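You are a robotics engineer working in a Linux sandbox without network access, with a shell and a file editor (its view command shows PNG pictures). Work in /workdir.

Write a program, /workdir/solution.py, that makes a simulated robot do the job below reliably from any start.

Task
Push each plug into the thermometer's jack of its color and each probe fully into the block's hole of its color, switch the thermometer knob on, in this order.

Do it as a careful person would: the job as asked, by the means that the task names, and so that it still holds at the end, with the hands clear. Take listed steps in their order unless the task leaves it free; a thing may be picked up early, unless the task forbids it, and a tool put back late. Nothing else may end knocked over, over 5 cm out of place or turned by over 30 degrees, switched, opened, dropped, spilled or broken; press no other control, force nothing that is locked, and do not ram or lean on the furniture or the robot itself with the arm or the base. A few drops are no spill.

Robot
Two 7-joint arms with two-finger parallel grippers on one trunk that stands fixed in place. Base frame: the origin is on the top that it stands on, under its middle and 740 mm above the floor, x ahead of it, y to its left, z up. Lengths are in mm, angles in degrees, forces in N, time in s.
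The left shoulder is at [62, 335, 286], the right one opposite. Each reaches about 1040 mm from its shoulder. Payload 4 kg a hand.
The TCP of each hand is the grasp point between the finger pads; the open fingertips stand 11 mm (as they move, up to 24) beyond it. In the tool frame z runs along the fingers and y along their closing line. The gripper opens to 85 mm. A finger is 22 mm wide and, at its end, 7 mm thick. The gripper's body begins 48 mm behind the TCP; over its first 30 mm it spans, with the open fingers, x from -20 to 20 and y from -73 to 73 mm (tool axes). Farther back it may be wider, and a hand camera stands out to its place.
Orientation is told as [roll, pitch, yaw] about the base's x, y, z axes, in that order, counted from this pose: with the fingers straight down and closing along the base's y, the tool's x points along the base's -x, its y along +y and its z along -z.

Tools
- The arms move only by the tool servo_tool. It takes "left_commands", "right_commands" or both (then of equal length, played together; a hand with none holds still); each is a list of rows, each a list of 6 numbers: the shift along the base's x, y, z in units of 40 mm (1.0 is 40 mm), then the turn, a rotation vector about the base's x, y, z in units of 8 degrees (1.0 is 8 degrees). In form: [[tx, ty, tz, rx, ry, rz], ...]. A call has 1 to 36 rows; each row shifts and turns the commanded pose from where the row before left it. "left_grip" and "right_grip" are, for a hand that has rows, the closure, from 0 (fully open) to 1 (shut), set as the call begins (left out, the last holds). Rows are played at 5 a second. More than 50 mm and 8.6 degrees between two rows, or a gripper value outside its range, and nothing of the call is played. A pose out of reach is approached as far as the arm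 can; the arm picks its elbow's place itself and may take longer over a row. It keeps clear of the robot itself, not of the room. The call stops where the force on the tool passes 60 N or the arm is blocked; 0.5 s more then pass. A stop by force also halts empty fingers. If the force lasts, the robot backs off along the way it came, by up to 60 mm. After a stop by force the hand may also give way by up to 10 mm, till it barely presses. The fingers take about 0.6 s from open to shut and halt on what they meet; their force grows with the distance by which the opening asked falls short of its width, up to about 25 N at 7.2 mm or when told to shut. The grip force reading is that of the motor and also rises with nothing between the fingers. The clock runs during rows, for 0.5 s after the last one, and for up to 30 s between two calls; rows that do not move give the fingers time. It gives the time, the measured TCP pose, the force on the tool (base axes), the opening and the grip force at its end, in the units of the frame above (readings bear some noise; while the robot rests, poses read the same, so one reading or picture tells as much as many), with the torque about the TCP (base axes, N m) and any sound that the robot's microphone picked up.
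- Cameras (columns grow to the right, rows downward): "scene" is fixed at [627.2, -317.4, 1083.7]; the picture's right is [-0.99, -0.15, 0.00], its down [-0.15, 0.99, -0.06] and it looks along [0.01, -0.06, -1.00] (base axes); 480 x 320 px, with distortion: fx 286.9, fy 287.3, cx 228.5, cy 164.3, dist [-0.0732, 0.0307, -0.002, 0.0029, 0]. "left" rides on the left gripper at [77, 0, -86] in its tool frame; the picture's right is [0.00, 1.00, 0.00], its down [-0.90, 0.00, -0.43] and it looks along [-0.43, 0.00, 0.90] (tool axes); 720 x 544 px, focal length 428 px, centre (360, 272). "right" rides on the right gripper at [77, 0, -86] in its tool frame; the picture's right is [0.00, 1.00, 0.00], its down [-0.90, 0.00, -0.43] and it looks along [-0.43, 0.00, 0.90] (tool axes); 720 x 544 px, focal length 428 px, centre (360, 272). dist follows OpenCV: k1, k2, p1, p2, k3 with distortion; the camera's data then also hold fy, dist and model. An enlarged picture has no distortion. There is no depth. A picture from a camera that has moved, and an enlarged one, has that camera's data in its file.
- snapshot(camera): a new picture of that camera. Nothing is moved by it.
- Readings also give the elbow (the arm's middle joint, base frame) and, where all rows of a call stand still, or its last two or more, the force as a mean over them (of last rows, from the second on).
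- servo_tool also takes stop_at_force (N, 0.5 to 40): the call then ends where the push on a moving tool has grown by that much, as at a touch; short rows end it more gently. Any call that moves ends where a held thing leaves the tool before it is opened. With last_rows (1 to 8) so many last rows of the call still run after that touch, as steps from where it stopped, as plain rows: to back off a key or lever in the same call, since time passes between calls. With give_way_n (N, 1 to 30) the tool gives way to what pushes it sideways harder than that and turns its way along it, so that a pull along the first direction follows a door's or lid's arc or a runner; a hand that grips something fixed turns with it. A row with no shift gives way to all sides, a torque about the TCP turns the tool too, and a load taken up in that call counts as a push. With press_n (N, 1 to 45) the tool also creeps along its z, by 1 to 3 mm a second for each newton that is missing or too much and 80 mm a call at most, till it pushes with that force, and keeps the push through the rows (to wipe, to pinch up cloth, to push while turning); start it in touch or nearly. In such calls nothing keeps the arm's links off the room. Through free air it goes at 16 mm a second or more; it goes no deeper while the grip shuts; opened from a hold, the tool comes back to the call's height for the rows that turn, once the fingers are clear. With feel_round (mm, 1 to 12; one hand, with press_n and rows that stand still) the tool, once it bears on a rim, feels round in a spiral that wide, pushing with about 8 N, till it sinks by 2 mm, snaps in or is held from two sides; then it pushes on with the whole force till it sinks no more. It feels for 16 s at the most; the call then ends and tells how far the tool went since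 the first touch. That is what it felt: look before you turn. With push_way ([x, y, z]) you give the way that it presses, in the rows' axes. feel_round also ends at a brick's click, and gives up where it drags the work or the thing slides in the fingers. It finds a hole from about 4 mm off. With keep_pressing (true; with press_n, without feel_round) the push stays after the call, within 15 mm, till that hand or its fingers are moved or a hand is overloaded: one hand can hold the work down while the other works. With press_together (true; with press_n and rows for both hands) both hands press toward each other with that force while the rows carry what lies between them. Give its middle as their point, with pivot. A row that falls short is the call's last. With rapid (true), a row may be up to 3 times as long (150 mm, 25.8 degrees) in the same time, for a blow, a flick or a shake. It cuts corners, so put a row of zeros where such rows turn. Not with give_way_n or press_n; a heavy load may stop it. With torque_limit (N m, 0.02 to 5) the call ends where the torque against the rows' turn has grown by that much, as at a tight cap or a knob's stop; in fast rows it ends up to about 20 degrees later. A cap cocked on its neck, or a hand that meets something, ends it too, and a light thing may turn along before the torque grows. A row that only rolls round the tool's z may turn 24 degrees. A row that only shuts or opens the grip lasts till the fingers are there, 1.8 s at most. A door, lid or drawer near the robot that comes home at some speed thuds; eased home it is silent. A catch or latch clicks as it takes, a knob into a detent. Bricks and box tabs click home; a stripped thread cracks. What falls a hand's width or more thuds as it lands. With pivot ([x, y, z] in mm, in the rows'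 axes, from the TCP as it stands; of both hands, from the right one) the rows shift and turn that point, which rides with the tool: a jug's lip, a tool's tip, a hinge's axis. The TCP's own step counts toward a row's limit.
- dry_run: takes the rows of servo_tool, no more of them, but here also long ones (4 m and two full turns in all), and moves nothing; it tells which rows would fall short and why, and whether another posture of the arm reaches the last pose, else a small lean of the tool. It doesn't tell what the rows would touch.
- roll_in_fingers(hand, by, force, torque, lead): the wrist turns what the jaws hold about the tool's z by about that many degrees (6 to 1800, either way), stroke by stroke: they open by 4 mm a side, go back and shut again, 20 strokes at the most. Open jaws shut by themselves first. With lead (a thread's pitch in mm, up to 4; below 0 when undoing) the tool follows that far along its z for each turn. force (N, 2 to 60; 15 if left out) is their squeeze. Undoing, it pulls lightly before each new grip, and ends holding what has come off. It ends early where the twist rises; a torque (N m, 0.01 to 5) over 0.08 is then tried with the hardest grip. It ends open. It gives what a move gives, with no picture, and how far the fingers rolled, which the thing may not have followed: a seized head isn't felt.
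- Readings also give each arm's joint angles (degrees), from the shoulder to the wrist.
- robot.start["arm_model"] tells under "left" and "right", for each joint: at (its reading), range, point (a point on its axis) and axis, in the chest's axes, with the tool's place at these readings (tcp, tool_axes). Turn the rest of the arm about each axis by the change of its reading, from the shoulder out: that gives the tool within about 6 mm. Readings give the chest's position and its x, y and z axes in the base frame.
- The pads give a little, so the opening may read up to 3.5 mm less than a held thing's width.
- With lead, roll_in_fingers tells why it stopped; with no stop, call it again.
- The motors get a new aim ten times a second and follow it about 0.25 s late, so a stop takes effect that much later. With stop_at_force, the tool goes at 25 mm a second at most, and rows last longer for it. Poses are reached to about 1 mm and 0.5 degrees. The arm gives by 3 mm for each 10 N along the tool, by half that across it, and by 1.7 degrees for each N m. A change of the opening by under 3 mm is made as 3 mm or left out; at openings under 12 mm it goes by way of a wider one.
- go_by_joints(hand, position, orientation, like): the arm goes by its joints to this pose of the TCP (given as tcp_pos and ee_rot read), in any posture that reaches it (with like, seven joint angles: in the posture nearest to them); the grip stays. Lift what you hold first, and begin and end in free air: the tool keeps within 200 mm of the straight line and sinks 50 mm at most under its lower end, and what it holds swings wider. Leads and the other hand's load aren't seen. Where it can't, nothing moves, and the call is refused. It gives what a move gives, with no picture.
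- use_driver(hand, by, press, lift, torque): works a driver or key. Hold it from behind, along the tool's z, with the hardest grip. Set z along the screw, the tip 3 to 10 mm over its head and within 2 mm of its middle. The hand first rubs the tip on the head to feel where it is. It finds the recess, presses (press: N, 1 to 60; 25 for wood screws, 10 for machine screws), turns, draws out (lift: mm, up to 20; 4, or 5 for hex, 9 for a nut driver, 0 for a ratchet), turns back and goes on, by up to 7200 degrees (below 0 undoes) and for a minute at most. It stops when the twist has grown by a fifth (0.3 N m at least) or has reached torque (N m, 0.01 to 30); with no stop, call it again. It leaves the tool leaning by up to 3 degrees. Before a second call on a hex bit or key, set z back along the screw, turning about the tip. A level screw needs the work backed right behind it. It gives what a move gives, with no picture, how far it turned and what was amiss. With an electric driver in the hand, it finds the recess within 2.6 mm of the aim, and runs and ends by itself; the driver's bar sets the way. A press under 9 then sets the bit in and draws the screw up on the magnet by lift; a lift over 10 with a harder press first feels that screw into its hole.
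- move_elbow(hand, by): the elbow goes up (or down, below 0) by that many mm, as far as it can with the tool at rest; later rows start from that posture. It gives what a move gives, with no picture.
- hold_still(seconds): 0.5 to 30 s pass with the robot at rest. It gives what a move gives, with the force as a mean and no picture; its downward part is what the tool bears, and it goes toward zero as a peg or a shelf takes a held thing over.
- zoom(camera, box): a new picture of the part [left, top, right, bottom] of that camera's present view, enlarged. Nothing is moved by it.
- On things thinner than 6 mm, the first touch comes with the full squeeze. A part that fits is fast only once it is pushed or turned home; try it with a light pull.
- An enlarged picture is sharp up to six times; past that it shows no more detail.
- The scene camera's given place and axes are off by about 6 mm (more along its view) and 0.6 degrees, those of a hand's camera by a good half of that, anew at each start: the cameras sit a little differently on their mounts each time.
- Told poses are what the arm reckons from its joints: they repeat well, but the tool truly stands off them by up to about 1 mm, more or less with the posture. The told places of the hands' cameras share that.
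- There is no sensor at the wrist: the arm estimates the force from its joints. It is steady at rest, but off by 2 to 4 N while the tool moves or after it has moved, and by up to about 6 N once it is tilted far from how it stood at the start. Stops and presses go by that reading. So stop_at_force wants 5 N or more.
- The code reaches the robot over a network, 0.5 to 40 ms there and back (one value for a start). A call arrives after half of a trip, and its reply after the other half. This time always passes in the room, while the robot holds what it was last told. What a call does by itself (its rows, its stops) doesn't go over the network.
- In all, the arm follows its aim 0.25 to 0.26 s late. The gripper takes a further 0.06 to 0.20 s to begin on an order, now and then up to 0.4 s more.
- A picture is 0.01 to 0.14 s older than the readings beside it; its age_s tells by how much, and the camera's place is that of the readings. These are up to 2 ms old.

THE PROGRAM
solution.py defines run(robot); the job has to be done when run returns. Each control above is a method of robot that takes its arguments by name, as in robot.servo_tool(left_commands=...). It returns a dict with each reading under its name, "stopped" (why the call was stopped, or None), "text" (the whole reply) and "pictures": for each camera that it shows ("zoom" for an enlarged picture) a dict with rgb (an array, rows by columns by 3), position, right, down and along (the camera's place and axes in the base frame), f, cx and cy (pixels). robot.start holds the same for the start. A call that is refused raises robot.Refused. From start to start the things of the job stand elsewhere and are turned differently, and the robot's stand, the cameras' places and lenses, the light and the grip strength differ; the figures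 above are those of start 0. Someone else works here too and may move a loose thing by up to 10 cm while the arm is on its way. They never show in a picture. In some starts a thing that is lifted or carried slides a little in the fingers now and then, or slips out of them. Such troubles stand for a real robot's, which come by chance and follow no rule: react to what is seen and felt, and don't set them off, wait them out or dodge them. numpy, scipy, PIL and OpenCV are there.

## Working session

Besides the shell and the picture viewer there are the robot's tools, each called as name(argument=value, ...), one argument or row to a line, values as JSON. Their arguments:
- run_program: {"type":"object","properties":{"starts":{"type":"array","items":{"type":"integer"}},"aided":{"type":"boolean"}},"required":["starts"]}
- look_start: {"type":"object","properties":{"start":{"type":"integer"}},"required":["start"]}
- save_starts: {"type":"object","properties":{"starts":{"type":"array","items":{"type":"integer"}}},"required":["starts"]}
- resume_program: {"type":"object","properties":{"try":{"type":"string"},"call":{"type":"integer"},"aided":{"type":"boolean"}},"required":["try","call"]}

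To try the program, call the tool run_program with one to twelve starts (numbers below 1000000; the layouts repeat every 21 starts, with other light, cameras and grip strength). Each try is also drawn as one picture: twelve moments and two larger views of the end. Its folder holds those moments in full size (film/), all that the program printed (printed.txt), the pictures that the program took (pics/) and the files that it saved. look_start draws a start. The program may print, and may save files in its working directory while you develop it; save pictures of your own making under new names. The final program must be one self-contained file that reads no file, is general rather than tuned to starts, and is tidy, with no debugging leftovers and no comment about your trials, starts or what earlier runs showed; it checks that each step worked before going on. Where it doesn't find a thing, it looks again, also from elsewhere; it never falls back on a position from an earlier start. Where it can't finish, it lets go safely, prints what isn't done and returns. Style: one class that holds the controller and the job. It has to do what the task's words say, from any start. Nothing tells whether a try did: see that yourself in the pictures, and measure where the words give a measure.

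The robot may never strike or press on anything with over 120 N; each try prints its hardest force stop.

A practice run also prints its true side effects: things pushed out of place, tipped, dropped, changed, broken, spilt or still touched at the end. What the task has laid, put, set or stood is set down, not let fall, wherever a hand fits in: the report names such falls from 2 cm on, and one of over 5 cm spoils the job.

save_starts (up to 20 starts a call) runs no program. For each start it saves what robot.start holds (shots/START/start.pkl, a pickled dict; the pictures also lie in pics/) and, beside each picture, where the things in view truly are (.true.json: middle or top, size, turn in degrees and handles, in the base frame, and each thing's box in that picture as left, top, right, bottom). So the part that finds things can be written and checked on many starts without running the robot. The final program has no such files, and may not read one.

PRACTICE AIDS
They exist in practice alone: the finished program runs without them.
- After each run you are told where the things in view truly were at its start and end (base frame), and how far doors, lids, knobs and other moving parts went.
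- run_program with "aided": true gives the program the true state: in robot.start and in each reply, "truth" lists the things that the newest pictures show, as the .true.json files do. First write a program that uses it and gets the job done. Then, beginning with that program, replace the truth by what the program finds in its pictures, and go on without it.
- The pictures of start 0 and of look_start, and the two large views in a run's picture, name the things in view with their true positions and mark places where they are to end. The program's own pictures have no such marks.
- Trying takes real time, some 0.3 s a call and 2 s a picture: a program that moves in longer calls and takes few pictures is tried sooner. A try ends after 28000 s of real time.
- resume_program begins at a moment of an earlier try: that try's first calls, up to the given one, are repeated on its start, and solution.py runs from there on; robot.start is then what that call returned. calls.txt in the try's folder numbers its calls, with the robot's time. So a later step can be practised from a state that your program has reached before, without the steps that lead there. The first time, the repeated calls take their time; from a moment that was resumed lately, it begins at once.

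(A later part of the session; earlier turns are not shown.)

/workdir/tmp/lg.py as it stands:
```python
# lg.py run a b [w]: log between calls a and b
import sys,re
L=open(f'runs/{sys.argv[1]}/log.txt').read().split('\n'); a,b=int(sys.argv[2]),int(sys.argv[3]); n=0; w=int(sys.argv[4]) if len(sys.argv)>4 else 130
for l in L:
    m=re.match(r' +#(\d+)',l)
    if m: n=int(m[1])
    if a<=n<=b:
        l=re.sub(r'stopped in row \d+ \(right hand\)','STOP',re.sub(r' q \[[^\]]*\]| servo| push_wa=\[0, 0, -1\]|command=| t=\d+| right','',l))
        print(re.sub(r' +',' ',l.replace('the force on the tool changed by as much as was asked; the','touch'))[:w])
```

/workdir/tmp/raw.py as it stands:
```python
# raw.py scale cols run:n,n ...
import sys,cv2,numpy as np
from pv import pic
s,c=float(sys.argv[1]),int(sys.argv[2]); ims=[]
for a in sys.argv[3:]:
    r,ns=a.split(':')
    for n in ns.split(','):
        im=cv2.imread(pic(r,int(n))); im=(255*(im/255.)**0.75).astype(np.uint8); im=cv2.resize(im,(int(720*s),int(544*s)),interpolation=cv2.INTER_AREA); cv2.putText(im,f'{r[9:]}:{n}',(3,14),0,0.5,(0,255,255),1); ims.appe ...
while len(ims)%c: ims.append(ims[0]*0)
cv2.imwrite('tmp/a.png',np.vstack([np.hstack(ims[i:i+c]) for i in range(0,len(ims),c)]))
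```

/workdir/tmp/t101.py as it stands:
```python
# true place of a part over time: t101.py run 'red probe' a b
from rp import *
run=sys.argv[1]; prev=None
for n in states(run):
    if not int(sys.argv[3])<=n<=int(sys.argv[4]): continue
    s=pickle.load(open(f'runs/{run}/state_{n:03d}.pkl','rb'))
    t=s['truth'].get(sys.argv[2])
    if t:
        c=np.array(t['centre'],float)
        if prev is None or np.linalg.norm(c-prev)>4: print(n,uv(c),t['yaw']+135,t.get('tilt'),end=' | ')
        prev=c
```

View /workdir/tmp/a.png

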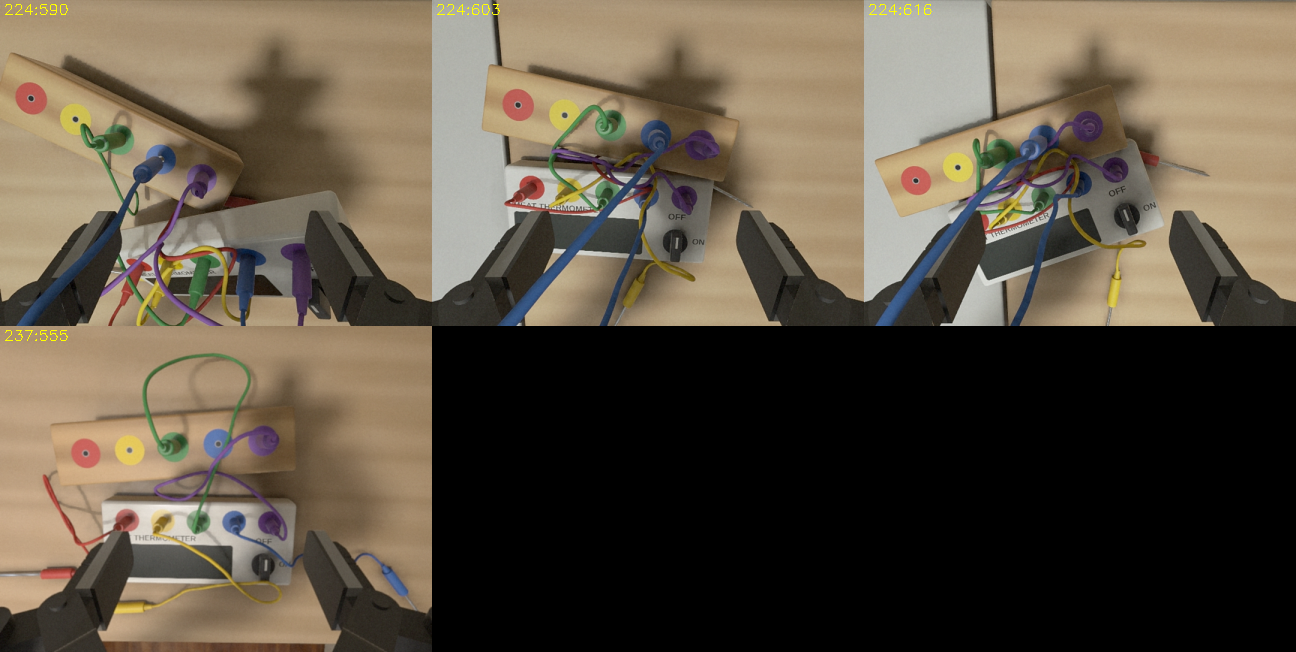

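```bash
cd /workdir; export PYTHONPATH=$PYTHONPATH:tmp; python tmp/lg.py 055_start224 562 590 | cut -c1-150; python tmp/raw.py 0.6 3 055_start224:$(grep -o '#[0-9]* snapshot' runs/055_start224/log.txt | tr -d '#a-z ' | awk '$1>525 && $1<591' | tail -6 | paste -sd,)
```

```text
 #562 2 [760.9 265.1 185.3] F [-0.8 -0.9 0.7] w 13.6 
 #563 zoom
 held <blue probe c=[756. 286.6 174.2] hd=-140 sl=90>
< find_point [-0. -0.7 0. ]
< find_hole [761.9 287.7 80. ]
 #564 2 [766.8 266.6 184.2] F [-1.3 -0.6 0.3] w 13.6 
 #565 11 stop_at=6 [767.3 266.8 172.2] F [-1.2 0.2 -0.8] w 13.6 
< enter True
 #566 14 stop_at=12 [767.2 267.1 139.8] F [-1.1 2. -5.5] w 13.6 STOP: touch
 #567 6 press_n=16.3 [766.9 268.3 130.4] F [-2.8 -3.2 8.3] w 13.6 
 #568 6 press_n=16.3 [766.8 267.3 115.1] F [-2.8 -3.7 7.9] w 13.6 
 #569 6 press_n=16.3 [766.6 267.3 110.6] F [-2.5 -1.6 12.5] w 13.6 heard: snap
 #570 6 press_n=16.3 [766.6 267.2 110.6] F [-1.9 -0.8 16.1] w 13.6 
 #571 6 press_n=3.3 [766.3 267.2 110.8] F [0.3 2.2 5.3] w 13.6 
 #572 3 grip=0.68 [766.2 267.1 110.8] F [-1.2 1.1 0.4] w 27.2 
 #573 1 [764.6 265.4 115.8] F [-0.7 0.3 -0.2] w 27.2 
 #574 3 [774.4 228.3 140.5] F [-0.4 1.4 -0.5] w 27.2 
> push_on_end ((blue,probe),9)
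 #575 3 grip=0.68 [773.9 228.5 139.4] F [-0.4 1.4 -0.5] w 27.2 
 #576 7 [766.4 225.7 155.8] F [-0.1 1.3 1. ] w 27.2 
 #577 snapshot
< standing_out -1.00
 #578 1 grip=0.88 [765.2 234.5 141.9] F [-0.6 1.8 0.6] w 10.0 
 #579 3 [762.8 270.9 142.2] F [-0.2 -1.5 -0.8] w 10.0 
 #580 7 stop_at=6 [762.9 271.2 133.7] F [-0.8 1.6 0.9] w 10.0 STOP: touch 
 #581 12 press_n=8.2 [763.1 271.2 133.3] F [-1.1 0.9 7.4] w 10.4 
 #582 6 press_n=2.2 [763. 271.4 133.6] F [-0.9 1.5 3.5] w 10.4 
 #583 3 grip=0.68 [763. 271.2 133. ] F [-0.7 1.6 0.7] w 27.2 
 #584 1 [762.8 271. 142.7] F [-0.4 1.8 -0.8] w 27.2 
 #585 3 [765.6 226.9 150.7] F [-1.3 1.5 -0.3] w 27.2 
< push_on_end -0.18
> install ((yellow,probe))
> clear_socket ((yellow,probe))
 #586 10 [770.3 181.2 229.4] F [ -0.8 -0.4 -12.9] w 27.2 
 #587 3 grip=0.0 [770.5 182.2 227.6] F [ 0. 0. -9.5] w 84.8 
 #588 7 [677.4 244. 220.5] F [-1. -0.3 -6.6] w 85.2 
 #589 2 [677.8 243.9 216.3] F [-0.6 1.1 -4.5] w 85.2 
 #590 snapshot
< cords_near {'green'}
< cords_near {'green'}
> turn_part ((green,probe),80)
```

View /workdir/tmp/a.png

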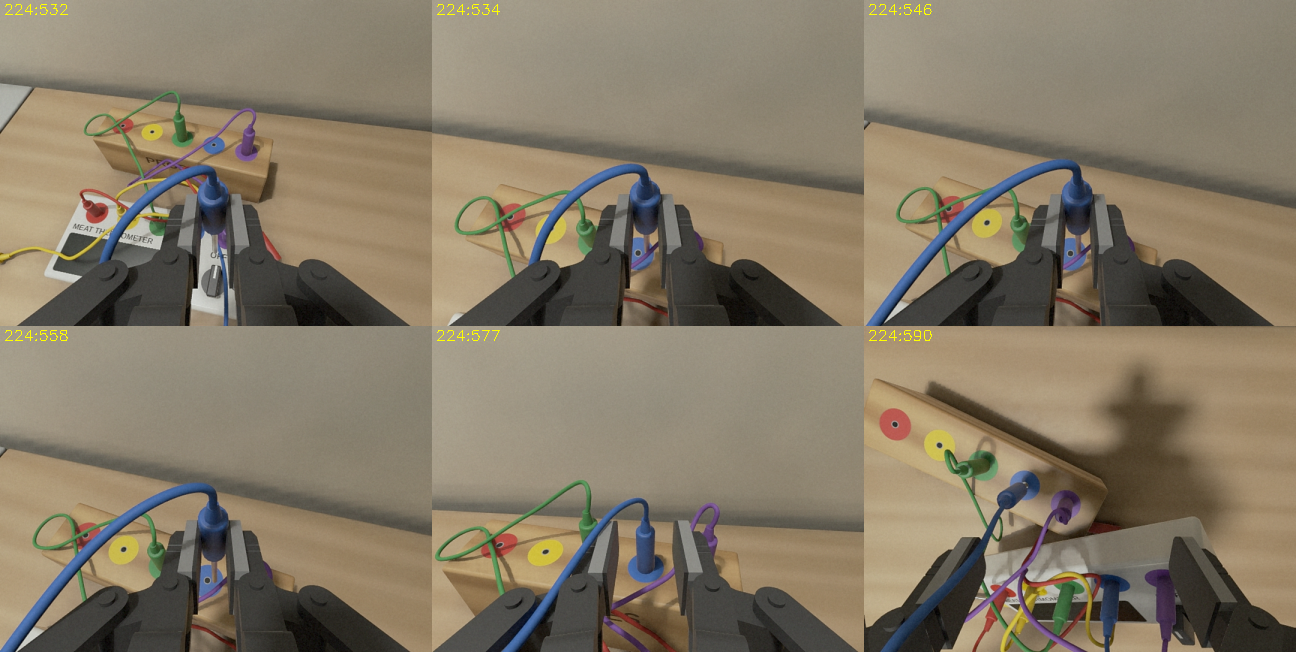

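```bash
cd /workdir; export PYTHONPATH=$PYTHONPATH:tmp; python tmp/lg.py 055_start235 613 653 | cut -c1-150 | grep -v "^ #6[23][0-9] [0-9]" | head -70; S=$(grep -o '#[0-9]* snapshot' runs/055_start235/log.txt | tr -d '#a-z ' | awk '$1>605 && $1<700' | head -9 | paste -sd,); python tmp/raw.py 0.55 3 055_start235:$S
```

```text
 #613 snapshot
< snagged False
> seat ()
 #614 22 [624.5 141.3 231.5] F [-0.8 2.8 -1.2] w 13.3 
 #615 snapshot
< arch_side 1
 #616 7 [604.9 207.4 233.5] F [-1. 3.2 -2. ] w 13.3 
 #617 snapshot
 #618 8 [642.5 279.1 201.1] F [-0.1 3.4 -0.8] w 13.3 
 #619 snapshot
< find_hole None
< fit_held <yellow probe c=[642.9 283.2 195.9] hd=1 sl=84 m=111.06>
 truth [644.9 285.7 163. ] hd 107.0 tilt 18 err [-5.3 -2.6 3.1]
 #621 snapshot
< find_hole None
< fit_held <yellow probe c=[650.5 294.3 194.4] hd=-111 sl=85 m=39.91>
 truth [656.9 301.9 162. ] hd 113.0 tilt 21 err [-5.5 -5.4 2.5]
< cords_near set()
 touched err [ 7.3 -16.5 20.5]
 #626 zoom
 held <yellow probe c=[641. 307.5 172.8] hd=-100 sl=90>
< find_point None
< find_hole None
 #632 zoom
 held <yellow probe c=[640. 307.4 173.4] hd=3 sl=90>
< find_point None
< find_hole None
 #638 zoom
 held <yellow probe c=[639.6 308.2 173.4] hd=165 sl=90>
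< find_point None
< find_hole None
 #640 11 stop_at=6 [645.5 306.5 175.3] F [-2.2 2.2 -0.3] w 13.3 STOP: touch 
 #641 1 [645.3 306.3 178.7] F [-1.1 3. -2.4] w 13.3 
< enter False
> draw_out ()
 #642 7 [646. 306.7 204.2] F [-0.2 2.8 -1.2] w 13.3 
< draw_out True
 #643 10 [626.6 163.1 230.5] F [-1.5 2.2 -1.3] w 13.3 
 #644 snapshot
< arch_side -1
 #645 4 [627.3 162.6 230.9] F [-0.5 3.5 -2.3] w 13.3 
 #646 snapshot
 #647 11 [652.3 301.2 199.6] F [-1.3 3.3 -2.2] w 12.7 
 #648 snapshot
< find_hole None
< fit_held <yellow probe c=[652.9 300.6 174.6] hd=-98 sl=84 m=39.45>
 truth [656.9 304.8 161. ] hd 126.0 tilt 15 err [ -3.5 -1. -16.2]
!! seat it has slid to the very tips of the fingers
> lay_down ()
!! lay_down there is no free spot to lay it down
 #649 36 stop_at=6 [652.6 301.7 176.8] F [-0.8 1.8 1. ] w 12.7 STOP: touch 
 #650 3 grip=0.47 [652.6 301.7 176.8] F [-0.9 1.7 0.6] w 44.9 
 #651 4 [648. 276.5 238.7] F [-0.4 0.5 -2.7] w 44.9 
> install ((yellow,probe))
> clear_socket ((yellow,probe))
 #652 3 grip=0.0 [647.9 277.4 238.3] F [-0.7 1. -2.9] w 84.8 
> go_home ()
 #653 9 [692.1 183.3 326.2] F [-0.3 3. -2.7] w 84.4 
```

View /workdir/tmp/a.png

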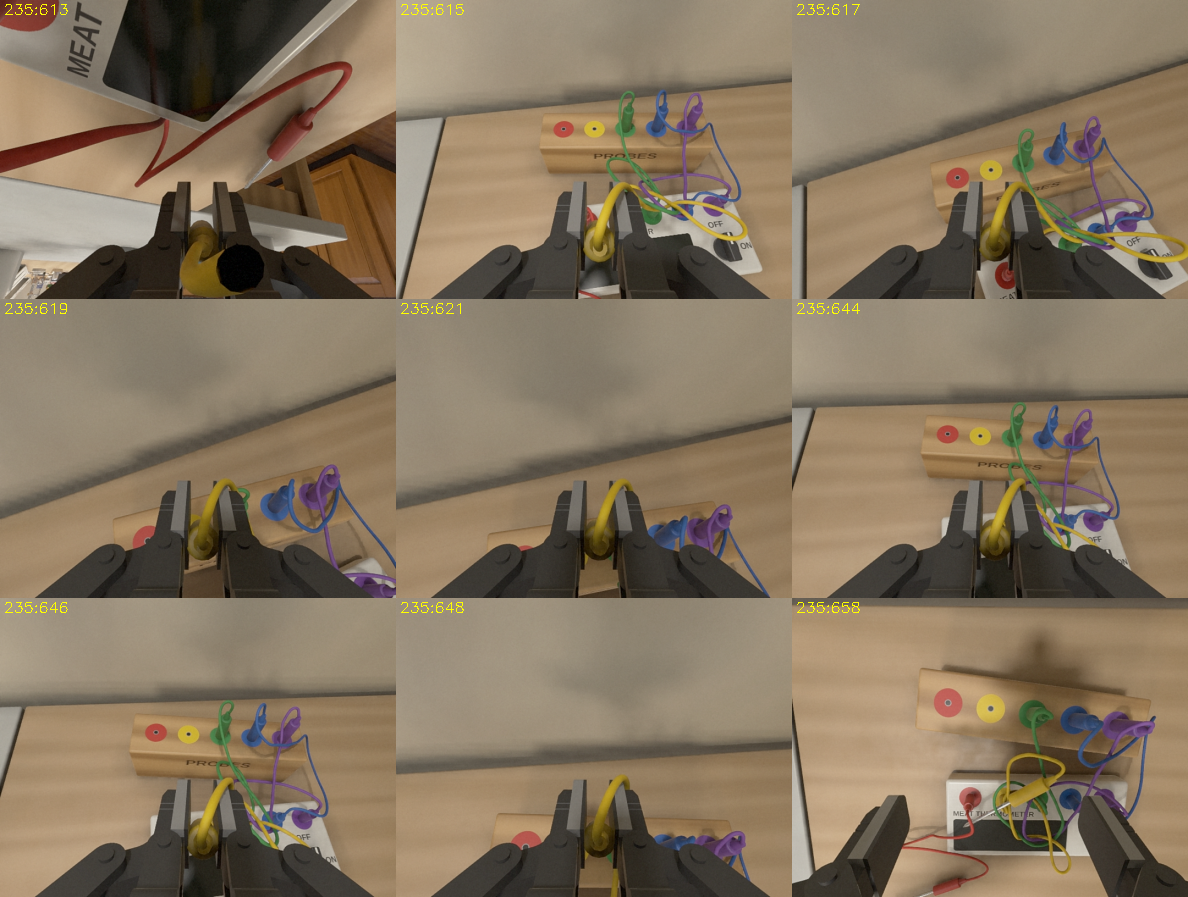

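```bash
cd /workdir; export PYTHONPATH=$PYTHONPATH:tmp; python tmp/lg.py 055_start235 600 613 | cut -c1-170; ls runs/055_start235 | grep state | tr '\n' ' '; cat tmp/rp.py | head -40; sed -n '/def fit_held/,/def standing_out/p' src/c_see.py; cat src/a_head.py | sed -n 12,56p
```

```text
 #600 snapshot
loose (<red probe c=[583.8 46.3 7. ] hd=26 sl=0 m=0.06>,<yellow probe c=[567.7 101.7 7. ] hd=38 sl=0 m=0.05>)
< entangled False
> inspect ((yellow,probe))
 #601 9 [567.9 29.5 145. ] F [-0.6 2.3 1.4] w 85.2 
 #602 snapshot
< inspect (<yellow probe c=[570. 106.3 7. ] hd=40 sl=-0 m=0.10>,<view 602>)
 truth [546.6 85.6 20. ] hd 56.0 tilt 72 err [ 0.3 1.5 -13. ]
< choose_grip <grip 33 -10 0 r0 cost 27>
< choose_grip None
> hover (<yellow probe c=[570. 106.3 7. ] hd=40 sl=-0 m=0.10>,<view 602>,<grip 33 -10 0 r0 cost 27>)
 #603 3 grip=0.47 [567.2 29.8 145.4] F [-0.9 3. 1.2] w 45.2 
 #604 20 [575.9 109.4 81.9] F [ 1. -2.3 -0.4] w 45.2 
 #605 snapshot
< hover <yellow probe c=[569.3 106. 7.1] hd=40 sl=-0 m=0.10>
 truth [546.6 85.6 20. ] hd 56.0 tilt 72 err [ -0.1 1. -12.9]
> pick (<yellow probe c=[569.3 106. 7.1] hd=40 sl=-0 m=0.10>,<grip 33 -10 0 r0 cost -1>)
 #606 3 grip=0.66 [575.9 109.5 82.1] F [ 0.8 -2.3 -0.5] w 28.3 
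 #607 3 [573.5 109.5 43.1] F [-0.4 -0.9 0.2] w 28.3 
 #608 2 [575.2 109.3 43.2] F [-0.6 -0.7 0.5] w 28.3 
 #609 7 stop_at=6 [575.6 109.6 28.1] F [ 1.1 -0.2 2.2] w 28.3 STOP: touch 
 #610 1 [575.5 109.7 28.4] F [ 1. -0. 1.1] w 28.3 
 #611 4 grip=1.0 [575.2 110.4 28.7] F [0.2 0.1 2.5] w 13.3 
 #612 4 [575. 109. 72.8] F [ 1.1 -1.1 0.1] w 13.3 
 #613 snapshot
< snagged False
> seat ()
state_003.pkl state_005.pkl state_007.pkl state_009.pkl state_011.pkl state_015.pkl state_018.pkl state_021.pkl state_024.pkl state_027.pkl state_030.pkl state_033.pkl state_039.pkl state_041.pkl state_043.pkl state_061.pkl state_074.pkl state_077.pkl state_080.pkl state_083.pkl state_085.pkl state_088.pkl state_094.pkl state_096.pkl state_098.pkl state_1000.pkl state_1002.pkl state_1004.pkl state_1006.pkl state_1008.pkl state_1010.pkl state_1012.pkl state_1014.pkl state_1016.pkl state_1018.pkl state_1020.pkl state_1022.pkl state_1024.pkl state_1026.pkl state_1028.pkl state_1030.pkl state_1032.pkl state_1034.pkl state_1036.pkl state_1039.pkl state_1041.pkl state_1044.pkl state_1046.pkl state_1048.pkl state_1051.pkl state_1053.pkl state_1055.pkl state_1058.pkl state_116.pkl state_131.pkl state_134.pkl state_137.pkl state_139.pkl state_141.pkl state_144.pkl state_150.pkl state_156.pkl state_159.pkl state_165.pkl state_167.pkl state_169.pkl state_189.pkl state_202.pkl state_205.pkl state_208.pkl state_210.pkl state_212.pkl state_214.pkl state_217.pkl state_223.pkl state_230.pkl state_233.pkl state_239.pkl state_241.pkl state_243.pkl state_259.pkl state_271.pkl state_273.pkl state_275.pkl state_278.pkl state_284.pkl state_292.pkl state_294.pkl state_296.pkl state_299.pkl state_305.pkl state_313.pkl state_316.pkl state_318.pkl state_320.pkl state_323.pkl state_329.pkl state_335.pkl state_338.pkl state_344.pkl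 state_346.pkl state_348.pkl state_366.pkl state_379.pkl state_382.pkl state_384.pkl state_387.pkl state_394.pkl state_402.pkl state_406.pkl state_408.pkl state_411.pkl state_417.pkl state_419.pkl state_421.pkl state_423.pkl state_428.pkl state_443.pkl state_455.pkl state_458.pkl state_460.pkl state_463.pkl state_476.pkl state_479.pkl state_485.pkl state_487.pkl state_489.pkl state_491.pkl state_497.pkl state_510.pkl state_522.pkl state_525.pkl state_527.pkl state_530.pkl state_536.pkl state_538.pkl state_540.pkl state_542.pkl state_554.pkl state_568.pkl state_573.pkl state_585.pkl state_597.pkl state_600.pkl state_602.pkl state_605.pkl state_613.pkl state_615.pkl state_617.pkl state_619.pkl state_621.pkl state_626.pkl state_632.pkl state_638.pkl state_644.pkl state_646.pkl state_648.pkl state_658.pkl state_661.pkl state_663.pkl state_665.pkl state_667.pkl state_669.pkl state_671.pkl state_673.pkl state_675.pkl state_677.pkl state_679.pkl state_681.pkl state_683.pkl state_685.pkl state_687.pkl state_689.pkl state_691.pkl state_693.pkl state_695.pkl state_697.pkl state_699.pkl state_701.pkl state_704.pkl state_706.pkl state_709.pkl state_711.pkl state_714.pkl state_718.pkl state_728.pkl state_731.pkl state_733.pkl state_736.pkl state_742.pkl state_744.pkl state_746.pkl state_748.pkl state_753.pkl state_767.pkl state_771.pkl state_774.pkl state_786.pkl state_789.pkl state_791.pkl state_793.pkl state_795.pkl state_797.pkl state_799.pkl state_801.pkl state_803.pkl state_805.pkl state_807.pkl state_809.pkl state_811.pkl state_813.pkl state_815.pkl state_817.pkl state_819.pkl state_821.pkl state_823.pkl state_825.pkl state_827.pkl state_829.pkl state_835.pkl state_837.pkl state_840.pkl state_842.pkl state_845.pkl state_848.pkl state_851.pkl state_860.pkl state_863.pkl state_865.pkl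 state_867.pkl state_869.pkl state_871.pkl state_873.pkl state_875.pkl state_877.pkl state_879.pkl state_881.pkl state_883.pkl state_885.pkl state_887.pkl state_889.pkl state_891.pkl state_893.pkl state_895.pkl state_897.pkl state_899.pkl state_901.pkl state_903.pkl state_906.pkl state_908.pkl state_911.pkl state_913.pkl state_915.pkl state_918.pkl state_920.pkl state_922.pkl state_925.pkl state_928.pkl state_930.pkl state_932.pkl state_934.pkl state_936.pkl state_938.pkl state_940.pkl state_942.pkl state_944.pkl state_946.pkl state_948.pkl state_950.pkl state_952.pkl state_954.pkl state_956.pkl state_958.pkl state_960.pkl state_962.pkl state_964.pkl state_966.pkl state_968.pkl state_971.pkl state_973.pkl state_979.pkl state_981.pkl state_983.pkl state_986.pkl state_988.pkl state_990.pkl state_993.pkl state_996.pkl state_998.pkl import sys,pickle,json,glob,re; sys.path.insert(0,'/workdir/tmp')
from job import *
from pv import pic
np.set_printoptions(precision=1,suppress=True,linewidth=200)
U=np.array([1,-1,0])/2**.5;V=np.array([1,1,0])/2**.5
def uv(p): p=np.asarray(p,float); return np.array([p@U,p@V,p[2]])
def xy(u,v,z): return U*u+V*v+UP*z
class _R: Refused=KeyError; start=pickle.load(open('/workdir/shots/0/start.pkl','rb'))
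import functools
@functools.lru_cache(None)
def joints(run):
    Q={};q=None
    for l in open(f'runs/{run}/log.txt'):
        m=re.search(r' q \[([^]]*)\]',l)
        if m: q=np.array(m[1].split(),float)
        m=re.match(r' +#(\d+) (snap|zoom)',l)
        if m: Q[int(m[1])]=q
    return Q
def states(run): return sorted(int(f.split('_')[-1][:-4]) for f in glob.glob(f'runs/{run}/state_*.pkl'))
def at(run,n,j=None):
    j=j or ThermometerJob(_R)
    s=pickle.load(open(f'runs/{run}/state_{int(n):03d}.pkl','rb')); vars(j).update(s)
    if 'hinges' not in s: j.joints=joints(run)[int(n)]; j.hinges=j.joint_axes(j.joints)
    f=pic(run,n); d=json.load(open(f[:-4]+'.json')); d={k:(np.array(v,float) if isinstance(v,list) else v) for k,v in d.items()}
    d['rgb']=cv2.imread(f)[:,:,::-1].copy(); v=j.view_of(d); v.raw=d['rgb']
    return j,v
def fmt(x): return '<%s %s %s hd=%.0f sl=%.1f m=%.2f>'%(x.colour,x.kind,uv(x.centre),ThermometerJob.wrap(ThermometerJob.bearing(x.axis)+45),np.degrees(np.arcsin(np.clip(x.axis[2],-1,1))),getattr(x,'misfit',0))
def tru(j,colour,kind):
    t=j.truth.get(colour+' '+kind); return t and 'truth %s hd=%.0f tilt=%s'%(uv(t['centre']),t['yaw']+135,t.get('tilt'))
def mid(p): return uv(p.centre-p.axis*(2 if p.kind=='plug' else 30))
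BGR=dict(red=(0,0,255),yellow=(0,255,255),green=(0,255,0),blue=(255,120,0),purple=(255,0,200))
def show(j,v,parts=(),box=None,scale=1,mask=False):
    im=(255*(v.raw[:,:,::-1]/255.)**0.8).astype(np.uint8)
    if mask: im=np.clip(sum(v.masks[k][...,None]*np.array(BGR[k]) for k in BGR)+(1-v.open[...,None])*60,0,255).astype(np.uint8)
    x0,y0,x1,y1=box or (0,0,720,544)
    im=cv2.resize(im[y0:y1,x0:x1],None,fx=scale,fy=scale,interpolation=cv2.INTER_CUBIC)
    rays=(v.rays[y0:y1,x0:x1]@v.axes.T).reshape(-1,3)
    for p in parts:
        for pin in(False,True):
            d=cv2.resize(j.outside(v.origin,rays,p,pin).reshape(y1-y0,x1-x0),im.shape[1::-1])
    def fit_held(self, first, second, hole):
        """The held part, in the room, fitted to two views with different things behind it.

        Its body is the colour that both views share, and what changes between them lies behind
        it. Its rear face is brighter than its side. A needle shows against the disc round `hole`.
        """
        part, axes = self.in_room(self.held, second.tool), second.tool[1]
        size, origin = self.PARTS[part.kind], second.origin
        ways = np.stack([part.axis, axes[:, 1], np.cross(part.axis, axes[:, 1])])
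        scale = np.linalg.norm(part.centre - origin) / second.f
        body = np.minimum(1.5 * np.minimum(first.masks[part.colour], second.masks[part.colour]), 1)
        change = np.linalg.norm(2 * np.log(first.rgb / second.rgb), axis=2)
        # Between the pads the body mirrors the fingers, so colour that is missing counts little
        # unless something behind it shows there. The cord does not count at all.
        behind = 0.2 + 0.8 * np.clip((change - 0.5) / 0.4, 0, 1)
        thick = cv2.morphologyEx(body, cv2.MORPH_OPEN, cv2.getStructuringElement(cv2.MORPH_ELLIPSE, (21, 21)))
        thick[int(self.project(second, part.centre + size.half * part.axis)[1]):] = 1
        window = np.s_[190:450:2, 310:410]
        free = ((second.open > 0) & (body < thick + 0.3))[window]
        rays, body, behind = second.rays[window][free] @ second.axes.T, body[window][free], behind[window][free]
        disc = self.plane_grid(hole, 12.5, 0.5)
        radius = np.linalg.norm(disc - hole, axis=2)
        others = sum(mask for name, mask in second.masks.items() if name != part.colour)
        shown = ((radius > 3.8) & (radius < 12.5) & (self.sample(second, second.open - others, disc) > 0.7)
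                 & (part.kind == "probe"))
        disc_rays = self.unit(disc - origin)[shown]
        bare = 1 - self.sample(second, second.masks[part.colour], disc)[shown]
        arc = np.radians(np.arange(-50, 51, 10))[:, None]
        shades = {soft: cv2.GaussianBlur(first.shade + second.shade, (0, 0), 1.5 * soft) / 2 for soft in (1.5, 0.5)}

        def shape(x):
            axis = self.unit(self.turn(axes[:, 1], x[3]) @ part.axis + np.radians(x[4]) * axes[:, 1])
            return Record(colour=part.colour, kind=part.kind, axis=axis,
                          centre=part.centre + x[:3] @ ways + size.half / 2 * (part.axis - axis))

        def errors(x, soft, keep):
            trial = shape(x)
            miss = 0.5 - 0.5 * np.tanh(self.outside(origin, rays[keep], trial) / soft) - body[keep]
            miss *= np.where(miss > 0, behind[keep], 1.0)
            needle = 0.5 - 0.5 * np.tanh(self.outside(origin, disc_rays, trial, True) / soft) - bare
            spokes = np.cos(arc) * np.cross(axes[:, 1], trial.axis) + np.sin(arc) * axes[:, 1]
            rim = trial.centre + (size.half - 0.7) * trial.axis + np.stack(
                [(size.radius + step) * spokes for step in (-0.5 - soft / 2, 0.5 + soft / 2)])
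            face, side = self.sample(second, shades[soft], rim)
            return np.concatenate([1.4 * scale * miss, 0.5 * needle, 2 * np.exp(2 * np.minimum(side - face, 0)),
                                   np.arcsinh(x / (2.5, 2.0, 1.0, 5.0, 0.7))])

        fits = []
        for slide, pitch in product((0, -8, 8), (0, -6, 6, -15, 15, -28, 28)):
            x = np.array([slide, 0, 0, pitch, 0], float)
            for soft, margin in ((1.5, 9), (0.5, 3)):
                keep = self.outside(origin, rays, shape(x)) < margin
                x = least_squares(lambda y: errors(x + y - 1, soft, keep), np.ones(5), method="lm", diff_step=0.1,
                                  max_nfev=70, xtol=1e-3, ftol=1e-3).x + x - 1
            fits.append((np.sum(errors(x, 0.5, np.s_[:]) ** 2), *x))
        misfit, *x = min(fits)
        return Record(**vars(shape(np.array(x))), misfit=misfit)

    def find_hole(self, view, colour, near, reach):
        """The middle of a socket's dark hole in its bright rim, or None where it does not show."""
        step = 0.2
        grid = self.plane_grid(near, reach + 6, step)
        radius = np.hypot(*np.mgrid[-30:31, -30:31]) * step

        def mean(image, zone):
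            return cv2.filter2D(self.sample(view, image, grid), -1, (zone / zone.sum()).astype(np.float32))[30:-30, 30:-30]

        contrast = mean(view.shade, (radius > 2.3) & (radius < 2.9)) - mean(view.shade, radius < 1.8)
        disc = mean(view.masks[colour], radius > 4) * mean(1 - view.masks[colour], radius < 2.8)
        y, x = np.unravel_index((contrast + disc).argmax(), disc.shape)
        return grid[y + 30, x + 30] if contrast[y, x] > 0.3 and disc[y, x] > 0.3 else None

    def find_point(self, view, part):
        """How far a needle's point, seen against its disc, is off its expected place; None if unseen."""
        sight = self.unit(self.tip(part) - view.origin)
        onward = self.unit(sight * (sight @ part.axis) - part.axis)
        ways = np.stack([onward, np.cross(sight, onward)])
        arc = np.radians(np.arange(-90, 91, 10))
        spokes = np.c_[np.cos(arc), np.sin(arc)] @ ways
        steps = np.mgrid[-8:8.1:0.2, -2.4:2.5:0.2].reshape(2, -1).T @ ways
        centres = (self.tip(part) + self.POINT * part.axis + steps)[:, None]
        scores = np.mean([(self.sample(view, view.masks[part.colour], centres + (2 + gap) * spokes)
                           - self.sample(view, view.masks[part.colour], centres + (2 - gap) * spokes)).mean(1)
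                          for gap in (0.3, 0.7)], 0)
        step = steps[scores.argmax()]
        return step - sight * step[2] / sight[2] if scores.max() > 0.5 else None

    def standing_out(self, view, colour, kind):

import cv2
import numpy as np
from scipy.optimize import least_squares
from scipy.spatial.transform import Rotation

UP = np.array([0.0, 0.0, 1.0])


class ThermometerJob:
    # Each colour's hue, its tolerance and its vividness, in log-chroma.
    COLOURS = {"red": (8, 26, 0.62), "yellow": (265, 32, 0.42), "green": (200, 36, 0.50),
               "blue": (132, 28, 0.40), "purple": (70, 32, 0.50)}
    # Blurred against wood, these colours pass through grey and lose so many pixels at an edge.
    THINNING = {"blue": 0.7}
    # The parts: radius and half length of the body, length of the pin or needle, the depth down to
    # which that is loose in its socket, and the height of the rear end over the rack when the
    # part is home, as seen and as felt.
    PARTS = {"plug": Record(radius=6.0, half=14.0, pin=14.0, loose=3.0, height=28.5, felt=27.3),
             "probe": Record(radius=7.0, half=20.0, pin=70.0, loose=22.0, height=39.2, felt=39.2)}
    # Length of the cone in which a needle ends.
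    POINT = 5.0
    # Thermometer and block: height, and reach in front of and behind the row of sockets.
    RACKS = {"plug": Record(top=34.0, front=84.0, back=20.0),
             "probe": Record(top=80.0, front=30.0, back=30.0)}
    RACK_HALF, SOCKET_STEP, DISC_RADIUS = 115.0, 42.0, 14.0
    KNOB_PLACE, KNOB_TOP = (78.0, -52.0), 53.0
    TABLE_DEPTH = 425.0
    # How far a rack is slid aside to make room for the fingers.
    NUDGE = 16.0
    # How far apart a lead's ends may be with its cord slack, and how high the parts are carried.
    SLACK_REACH, CARRY_HEIGHT = 255.0, {"plug": 110.0, "probe": 190.0}
    # How far a lead hangs down from its held probe, and its length from plug to needle point.
    HANGING, LEAD = 415.0, 475.0
    # How far a row lowers a tip that feels its way; a probe tilts in the pads if it lands hard.
    FEELING_STEP = {"plug": 3.0, "probe": 1.2}
    # The hand camera, the middle of the pads and the fingertips' lower corner, in the tool frame.
    CAMERA, PADS, CORNER = np.array([[77.0, 0.0, -86.0], [0.0, 0.0, 14.0], [-11.0, 0.0, 24.0]])
    # The point of the pads that is set on the top of the knob's bar.
    NIP = np.array([-4.0, 0.0, 18.0])
    # The tool's axes where its orientation reads zero.
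    DOWNWARD = np.diag([-1.0, 1.0, -1.0])
    # A part that sticks in its socket is rocked through these tilts: away from the hand, and sideways.
    ROCKING = ((1.5, 0), (4, 0), (7, 0), (2, 2.5), (2, -2.5), (-2, 0), (-5, 0), (1.5, 0))
```

```bash
cd /workdir; export PYTHONPATH=$PYTHONPATH:tmp; python tmp/lg.py 055_start233 200 345 | grep -v "^ #[0-9]* [0-9]* \(grip=\|\[\)" | cut -c1-190 | head -90;  python tmp/t101.py 055_start233 'yellow probe' 166 345 | cut -c1-1500
```

```text
 #200 snapshot scene
 #202 snapshot scene
 #204 snapshot scene
> lay_down (<generator object ThermometerJob.spots_beside at 0x7f1eb618bef0>)
 #206 snapshot scene
> let_go (<yellow probe c=[862.5 110.9 7. ] hd=86 sl=0>)
 #207 12 stop_at=6 [862.4 111.4 23.9] F [-0.2 0.1 1.9] w 13.3 STOP: touch
> sweep (((yellow,plug)),2)
 #211 snapshot
 #213 snapshot
loose (<red plug c=[972. 218.6 6. ] hd=115 sl=0 m=0.06>,<yellow plug c=[888.5 224.7 6. ] hd=106 sl=-0 m=0.07>,<yellow probe c=[867
> inspect ((yellow,plug))
 #215 snapshot
< inspect (<yellow plug c=[888.6 224. 6. ] hd=104 sl=0 m=0.10>,<view 215>)
 truth [889.5 222. 6. ] hd 105.0 tilt 90 err [-0.5 0. 0. ]
< choose_grip None
< choose_grip <grip -20 0 0 r0 cost 125>
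> tow ((yellow,plug))
> lift_clear (yellow)
> sweep (((yellow,probe)),2)
 #217 snapshot
 #219 snapshot
loose (<red plug c=[971.8 218.3 6. ] hd=115 sl=0 m=0.06>,<yellow plug c=[888.1 224.5 6. ] hd=105 sl=-0 m=0.07>,<yellow probe c=[86
> inspect ((yellow,probe))
 #221 snapshot
< inspect (<yellow probe c=[867.3 110.5 7. ] hd=86 sl=0 m=0.07>,<view 221>)
 truth [864.8 79.9 7. ] hd 85.0 tilt 90 err [ 0.3 0.7 -0. ]
< choose_grip <grip 0 0 0 r0 cost 0>
> hover (<yellow probe c=[867.3 110.5 7. ] hd=86 sl=0 m=0.07>,<view 221>,<grip 0 0 0 r0 cost 0>)
 #224 snapshot
< hover <yellow probe c=[867.5 110.5 7. ] hd=86 sl=0 m=0.07>
 truth [864.8 79.9 7. ] hd 85.0 tilt 90 err [ 0.4 0.7 -0. ]
> pick (<yellow probe c=[867.5 110.5 7. ] hd=86 sl=0 m=0.07>,<grip 0 0 0 r0 cost -1>)
 #227 7 stop_at=6 [866.8 110.7 23.5] F [-2.3 -0.6 4.2] w 25.2 
 #230 snapshot
< snagged False
 #232 snapshot scene
 #234 snapshot scene
 #236 snapshot scene
 #238 snapshot scene
> lay_down (<generator object ThermometerJob.spots_beside at 0x7f1eb618bef0>)
 #240 snapshot scene
> let_go (<yellow probe c=[867.5 110.5 7. ] hd=86 sl=0>)
 #241 12 stop_at=6 [868.5 111.6 31.2] F [-2.3 -0.4 2.9] w 13.3 STOP: touch
> inspect ((yellow,plug))
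 #245 snapshot
> sweep (((yellow,plug)))
 #247 snapshot
 #249 snapshot
 #251 snapshot
 #253 snapshot
 #255 snapshot
 #257 snapshot
loose (<red plug c=[970.5 218.7 6. ] hd=118 sl=0 m=0.08>,<yellow probe c=[868.9 111.6 7. ] hd=78 sl=-0 m=0.14>,<green probe c=[440
> sweep (((yellow,plug)),3)
 #259 snapshot
 #261 snapshot
 #263 snapshot
 #265 snapshot
 #267 snapshot
 #269 snapshot
loose (<red plug c=[970.5 218.4 6. ] hd=117 sl=-0 m=0.08>,<yellow probe c=[868.8 111.1 7. ] hd=77 sl=-0 m=0.14>,<green probe c=[44
> examine ((yellow,plug),<yellow plug c=[859.7 143.7 6. ] hd=87 sl=0 m=0.25>,<view 261>)
 #271 snapshot
> go_home ()
 #274 snapshot
< examine <yellow plug c=[859.5 143.5 6. ] hd=88 sl=0 m=0.32>
 truth [859.8 140. 6. ] hd 88.0 tilt 90 err [-0.5 1.5 -0. ]
 #276 snapshot
< inspect (<yellow plug c=[859.5 143.5 6. ] hd=88 sl=0 m=0.32>,<view 276>)
 truth [859.8 140. 6. ] hd 88.0 tilt 90 err [-0.5 1.5 -0. ]
< choose_grip None
< choose_grip <grip 0 28 6 r0 cost 36>
> hover (<yellow plug c=[859.5 143.5 6. ] hd=88 sl=0 m=0.32>,<view 276>,<grip 0 28 6 r0 cost 36>)
 #279 snapshot
< hover <yellow plug c=[859.4 143. 6. ] hd=88 sl=0 m=0.33>
 truth [859.8 140. 6. ] hd 88.0 tilt 90 err [-0.5 1. -0. ]
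> pick (<yellow plug c=[859.4 143. 6. ] hd=88 sl=0 m=0.33>,<grip 0 28 6 r0 cost -1>)
 #282 7 stop_at=6 [859.6 149.2 22.7] F [-2.3 1.1 5.1] w 34.8 
 #285 snapshot
< snagged False
> lay_down ()
> let_go (<yellow plug c=[755.8 70.7 6. ] hd=45 sl=0>)
 #287 13 stop_at=6 [759.9 76.9 27.6] F [-0.2 1.3 1.6] w 11.6 STOP: touch
> inspect ((yellow,plug))
 #291 snapshot
< inspect (<yellow plug c=[754.5 67.5 6. ] hd=53 sl=0 m=0.25>,<view 291>)
 truth [753.1 65.8 6. ] hd 233.0 tilt 90 err [0.2 0.2 0. ]
< choose_grip <grip 33 10 6 r0 cost 25>
< choose_grip None
174 [849.9 120.2   7. ] 86.0 90 | 196 [850.6 119.5  50. ] 86.0 90 | 211 [864.8  79.9   7. ] 85.0 90 | 230 [864.8  79.9  49. ] 85.0 90 | 245 [862.   81.3   7. ] 76.0 90 | 285 [919.2 107.5  23. ] 314.0 68 | 291 [753.8  -4.2   7. ] 264.0 90 | 308 [767.2  -2.1   7. ] 281.0 90 | 322 [ 803.3  -45.3 -360. ] 289.0 13 | 328 [ 730.4  174.7 -733. ] 144.0 90 | 
```

```bash
cd /workdir; export PYTHONPATH=$PYTHONPATH:tmp; python tmp/lg.py 055_start226 404 434 | grep -v "^ #[0-9]* [0-9]* \(\[\)" | cut -c1-190 | head -40; grep -o '#[0-9]* snapshot right' runs/055_start226/log.txt | tr -d '#a-z ' | awk '$1>186 && $1<435' | paste -sd,; python tmp/raw.py 0.6 3 055_start226:193,196,233,301,419,428 055_start233:215,276,291
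```

```text
 #405 snapshot
 #407 snapshot
> go_home ()
 #410 snapshot
 #412 snapshot
loose (<yellow probe c=[902.1 102.5 7. ] hd=157 sl=-0 m=0.05>,<green probe c=[430.2 134.6 7. ] hd=27 sl=0 m=0.05>,<purple probe c=
> examine ((red,probe),<red probe c=[984.7 163.6 7. ] hd=-114 sl=0 m=0.29>,<view 405>)
 #414 snapshot
 #416 snapshot
< examine <red probe c=[975.6 156.3 14.1] hd=65 sl=12 m=0.24>
 truth [960.3 128.7 10. ] hd 240.0 tilt 82 err [ 3. 1. -2.2]
 #418 snapshot
< inspect (<red probe c=[975.6 156.3 14.1] hd=65 sl=12 m=0.24>,<view 418>)
 truth [960.3 128.7 10. ] hd 240.0 tilt 82 err [ 3. 1. -2.2]
< choose_grip <grip 0 0 -35 r0 cost 14>
> hover (<red probe c=[975.6 156.3 14.1] hd=65 sl=12 m=0.24>,<view 418>,<grip 0 0 -35 r0 cost 14>)
 #419 3 grip=0.47 [945.3 91.2 152.7] F [-1.2 2.1 1.6] w 45.1 
 #421 snapshot
< hover <red probe c=[976.2 157.9 28.1] hd=67 sl=18 m=0.33>
 truth [960.3 128.7 10. ] hd 240.0 tilt 82 err [4.8 2.9 9. ]
< choose_grip <grip 0 0 -35 r0 cost 15>
> hover (<red probe c=[976.2 157.9 28.1] hd=67 sl=18 m=0.33>,<view 418>,<grip 0 0 -35 r0 cost 15>)
 #422 3 grip=0.47 [960.4 122. 78.9] F [ 0.6 -0.3 1.4] w 45.1 
 #424 snapshot
< hover <red probe c=[977.5 162.4 57.2] hd=75 sl=20 m=0.35>
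 truth [960.3 128.7 10. ] hd 240.0 tilt 82 err [ 9.8 6.4 37.1]
< choose_grip <grip -20 0 9 r0 cost 18>
> hover (<red probe c=[977.5 162.4 57.2] hd=75 sl=20 m=0.35>,<view 418>,<grip -20 0 9 r0 cost 18>)
 #425 3 grip=0.47 [961.2 122.6 89.6] F [-2.7 -0.8 2. ] w 45.1 
 #427 snapshot
< hover <red probe c=[977.8 162.4 57.2] hd=74 sl=20 m=0.35>
 truth [960.3 128.7 10. ] hd 240.0 tilt 82 err [ 9.6 6.6 37.1]
> pick (<red probe c=[977.8 162.4 57.2] hd=74 sl=20 m=0.35>,<grip -20 0 9 r0 cost -1>)
 #428 3 grip=0.71 [977.8 159.7 132.6] F [ 0.3 -0.4 3.3] w 25.1 
 #430 7 stop_at=6 [977.5 160.5 75.4] F [-2.5 -1. 2.8] w 25.1 
 #431 4 grip=1.0 [977.5 160.5 75.4] F [-2. -0.9 2.3] w 0.0 
 #432 3 grip=0.71 [977.4 160.6 75.3] F [-2. -0.9 2.3] w 24.8 
!! pick the fingers did not close on it alone
> install ((red,plug))
> clear_socket ((red,plug))
192,195,198,200,202,205,207,210,217,232,234,236,239,245,251,254,261,264,266,283,296,299,301,303,305,308,310,312,314,316,318,321,323,325,327,329,331,334,336,338,340,342,344,347,349,351,353,355,357,359,361,363,365,367,369,371,373,375,377,379,381,384,386,388,390,392,394,397,399,401,403,405,407,410,412,414,416,418,421,424,427
```

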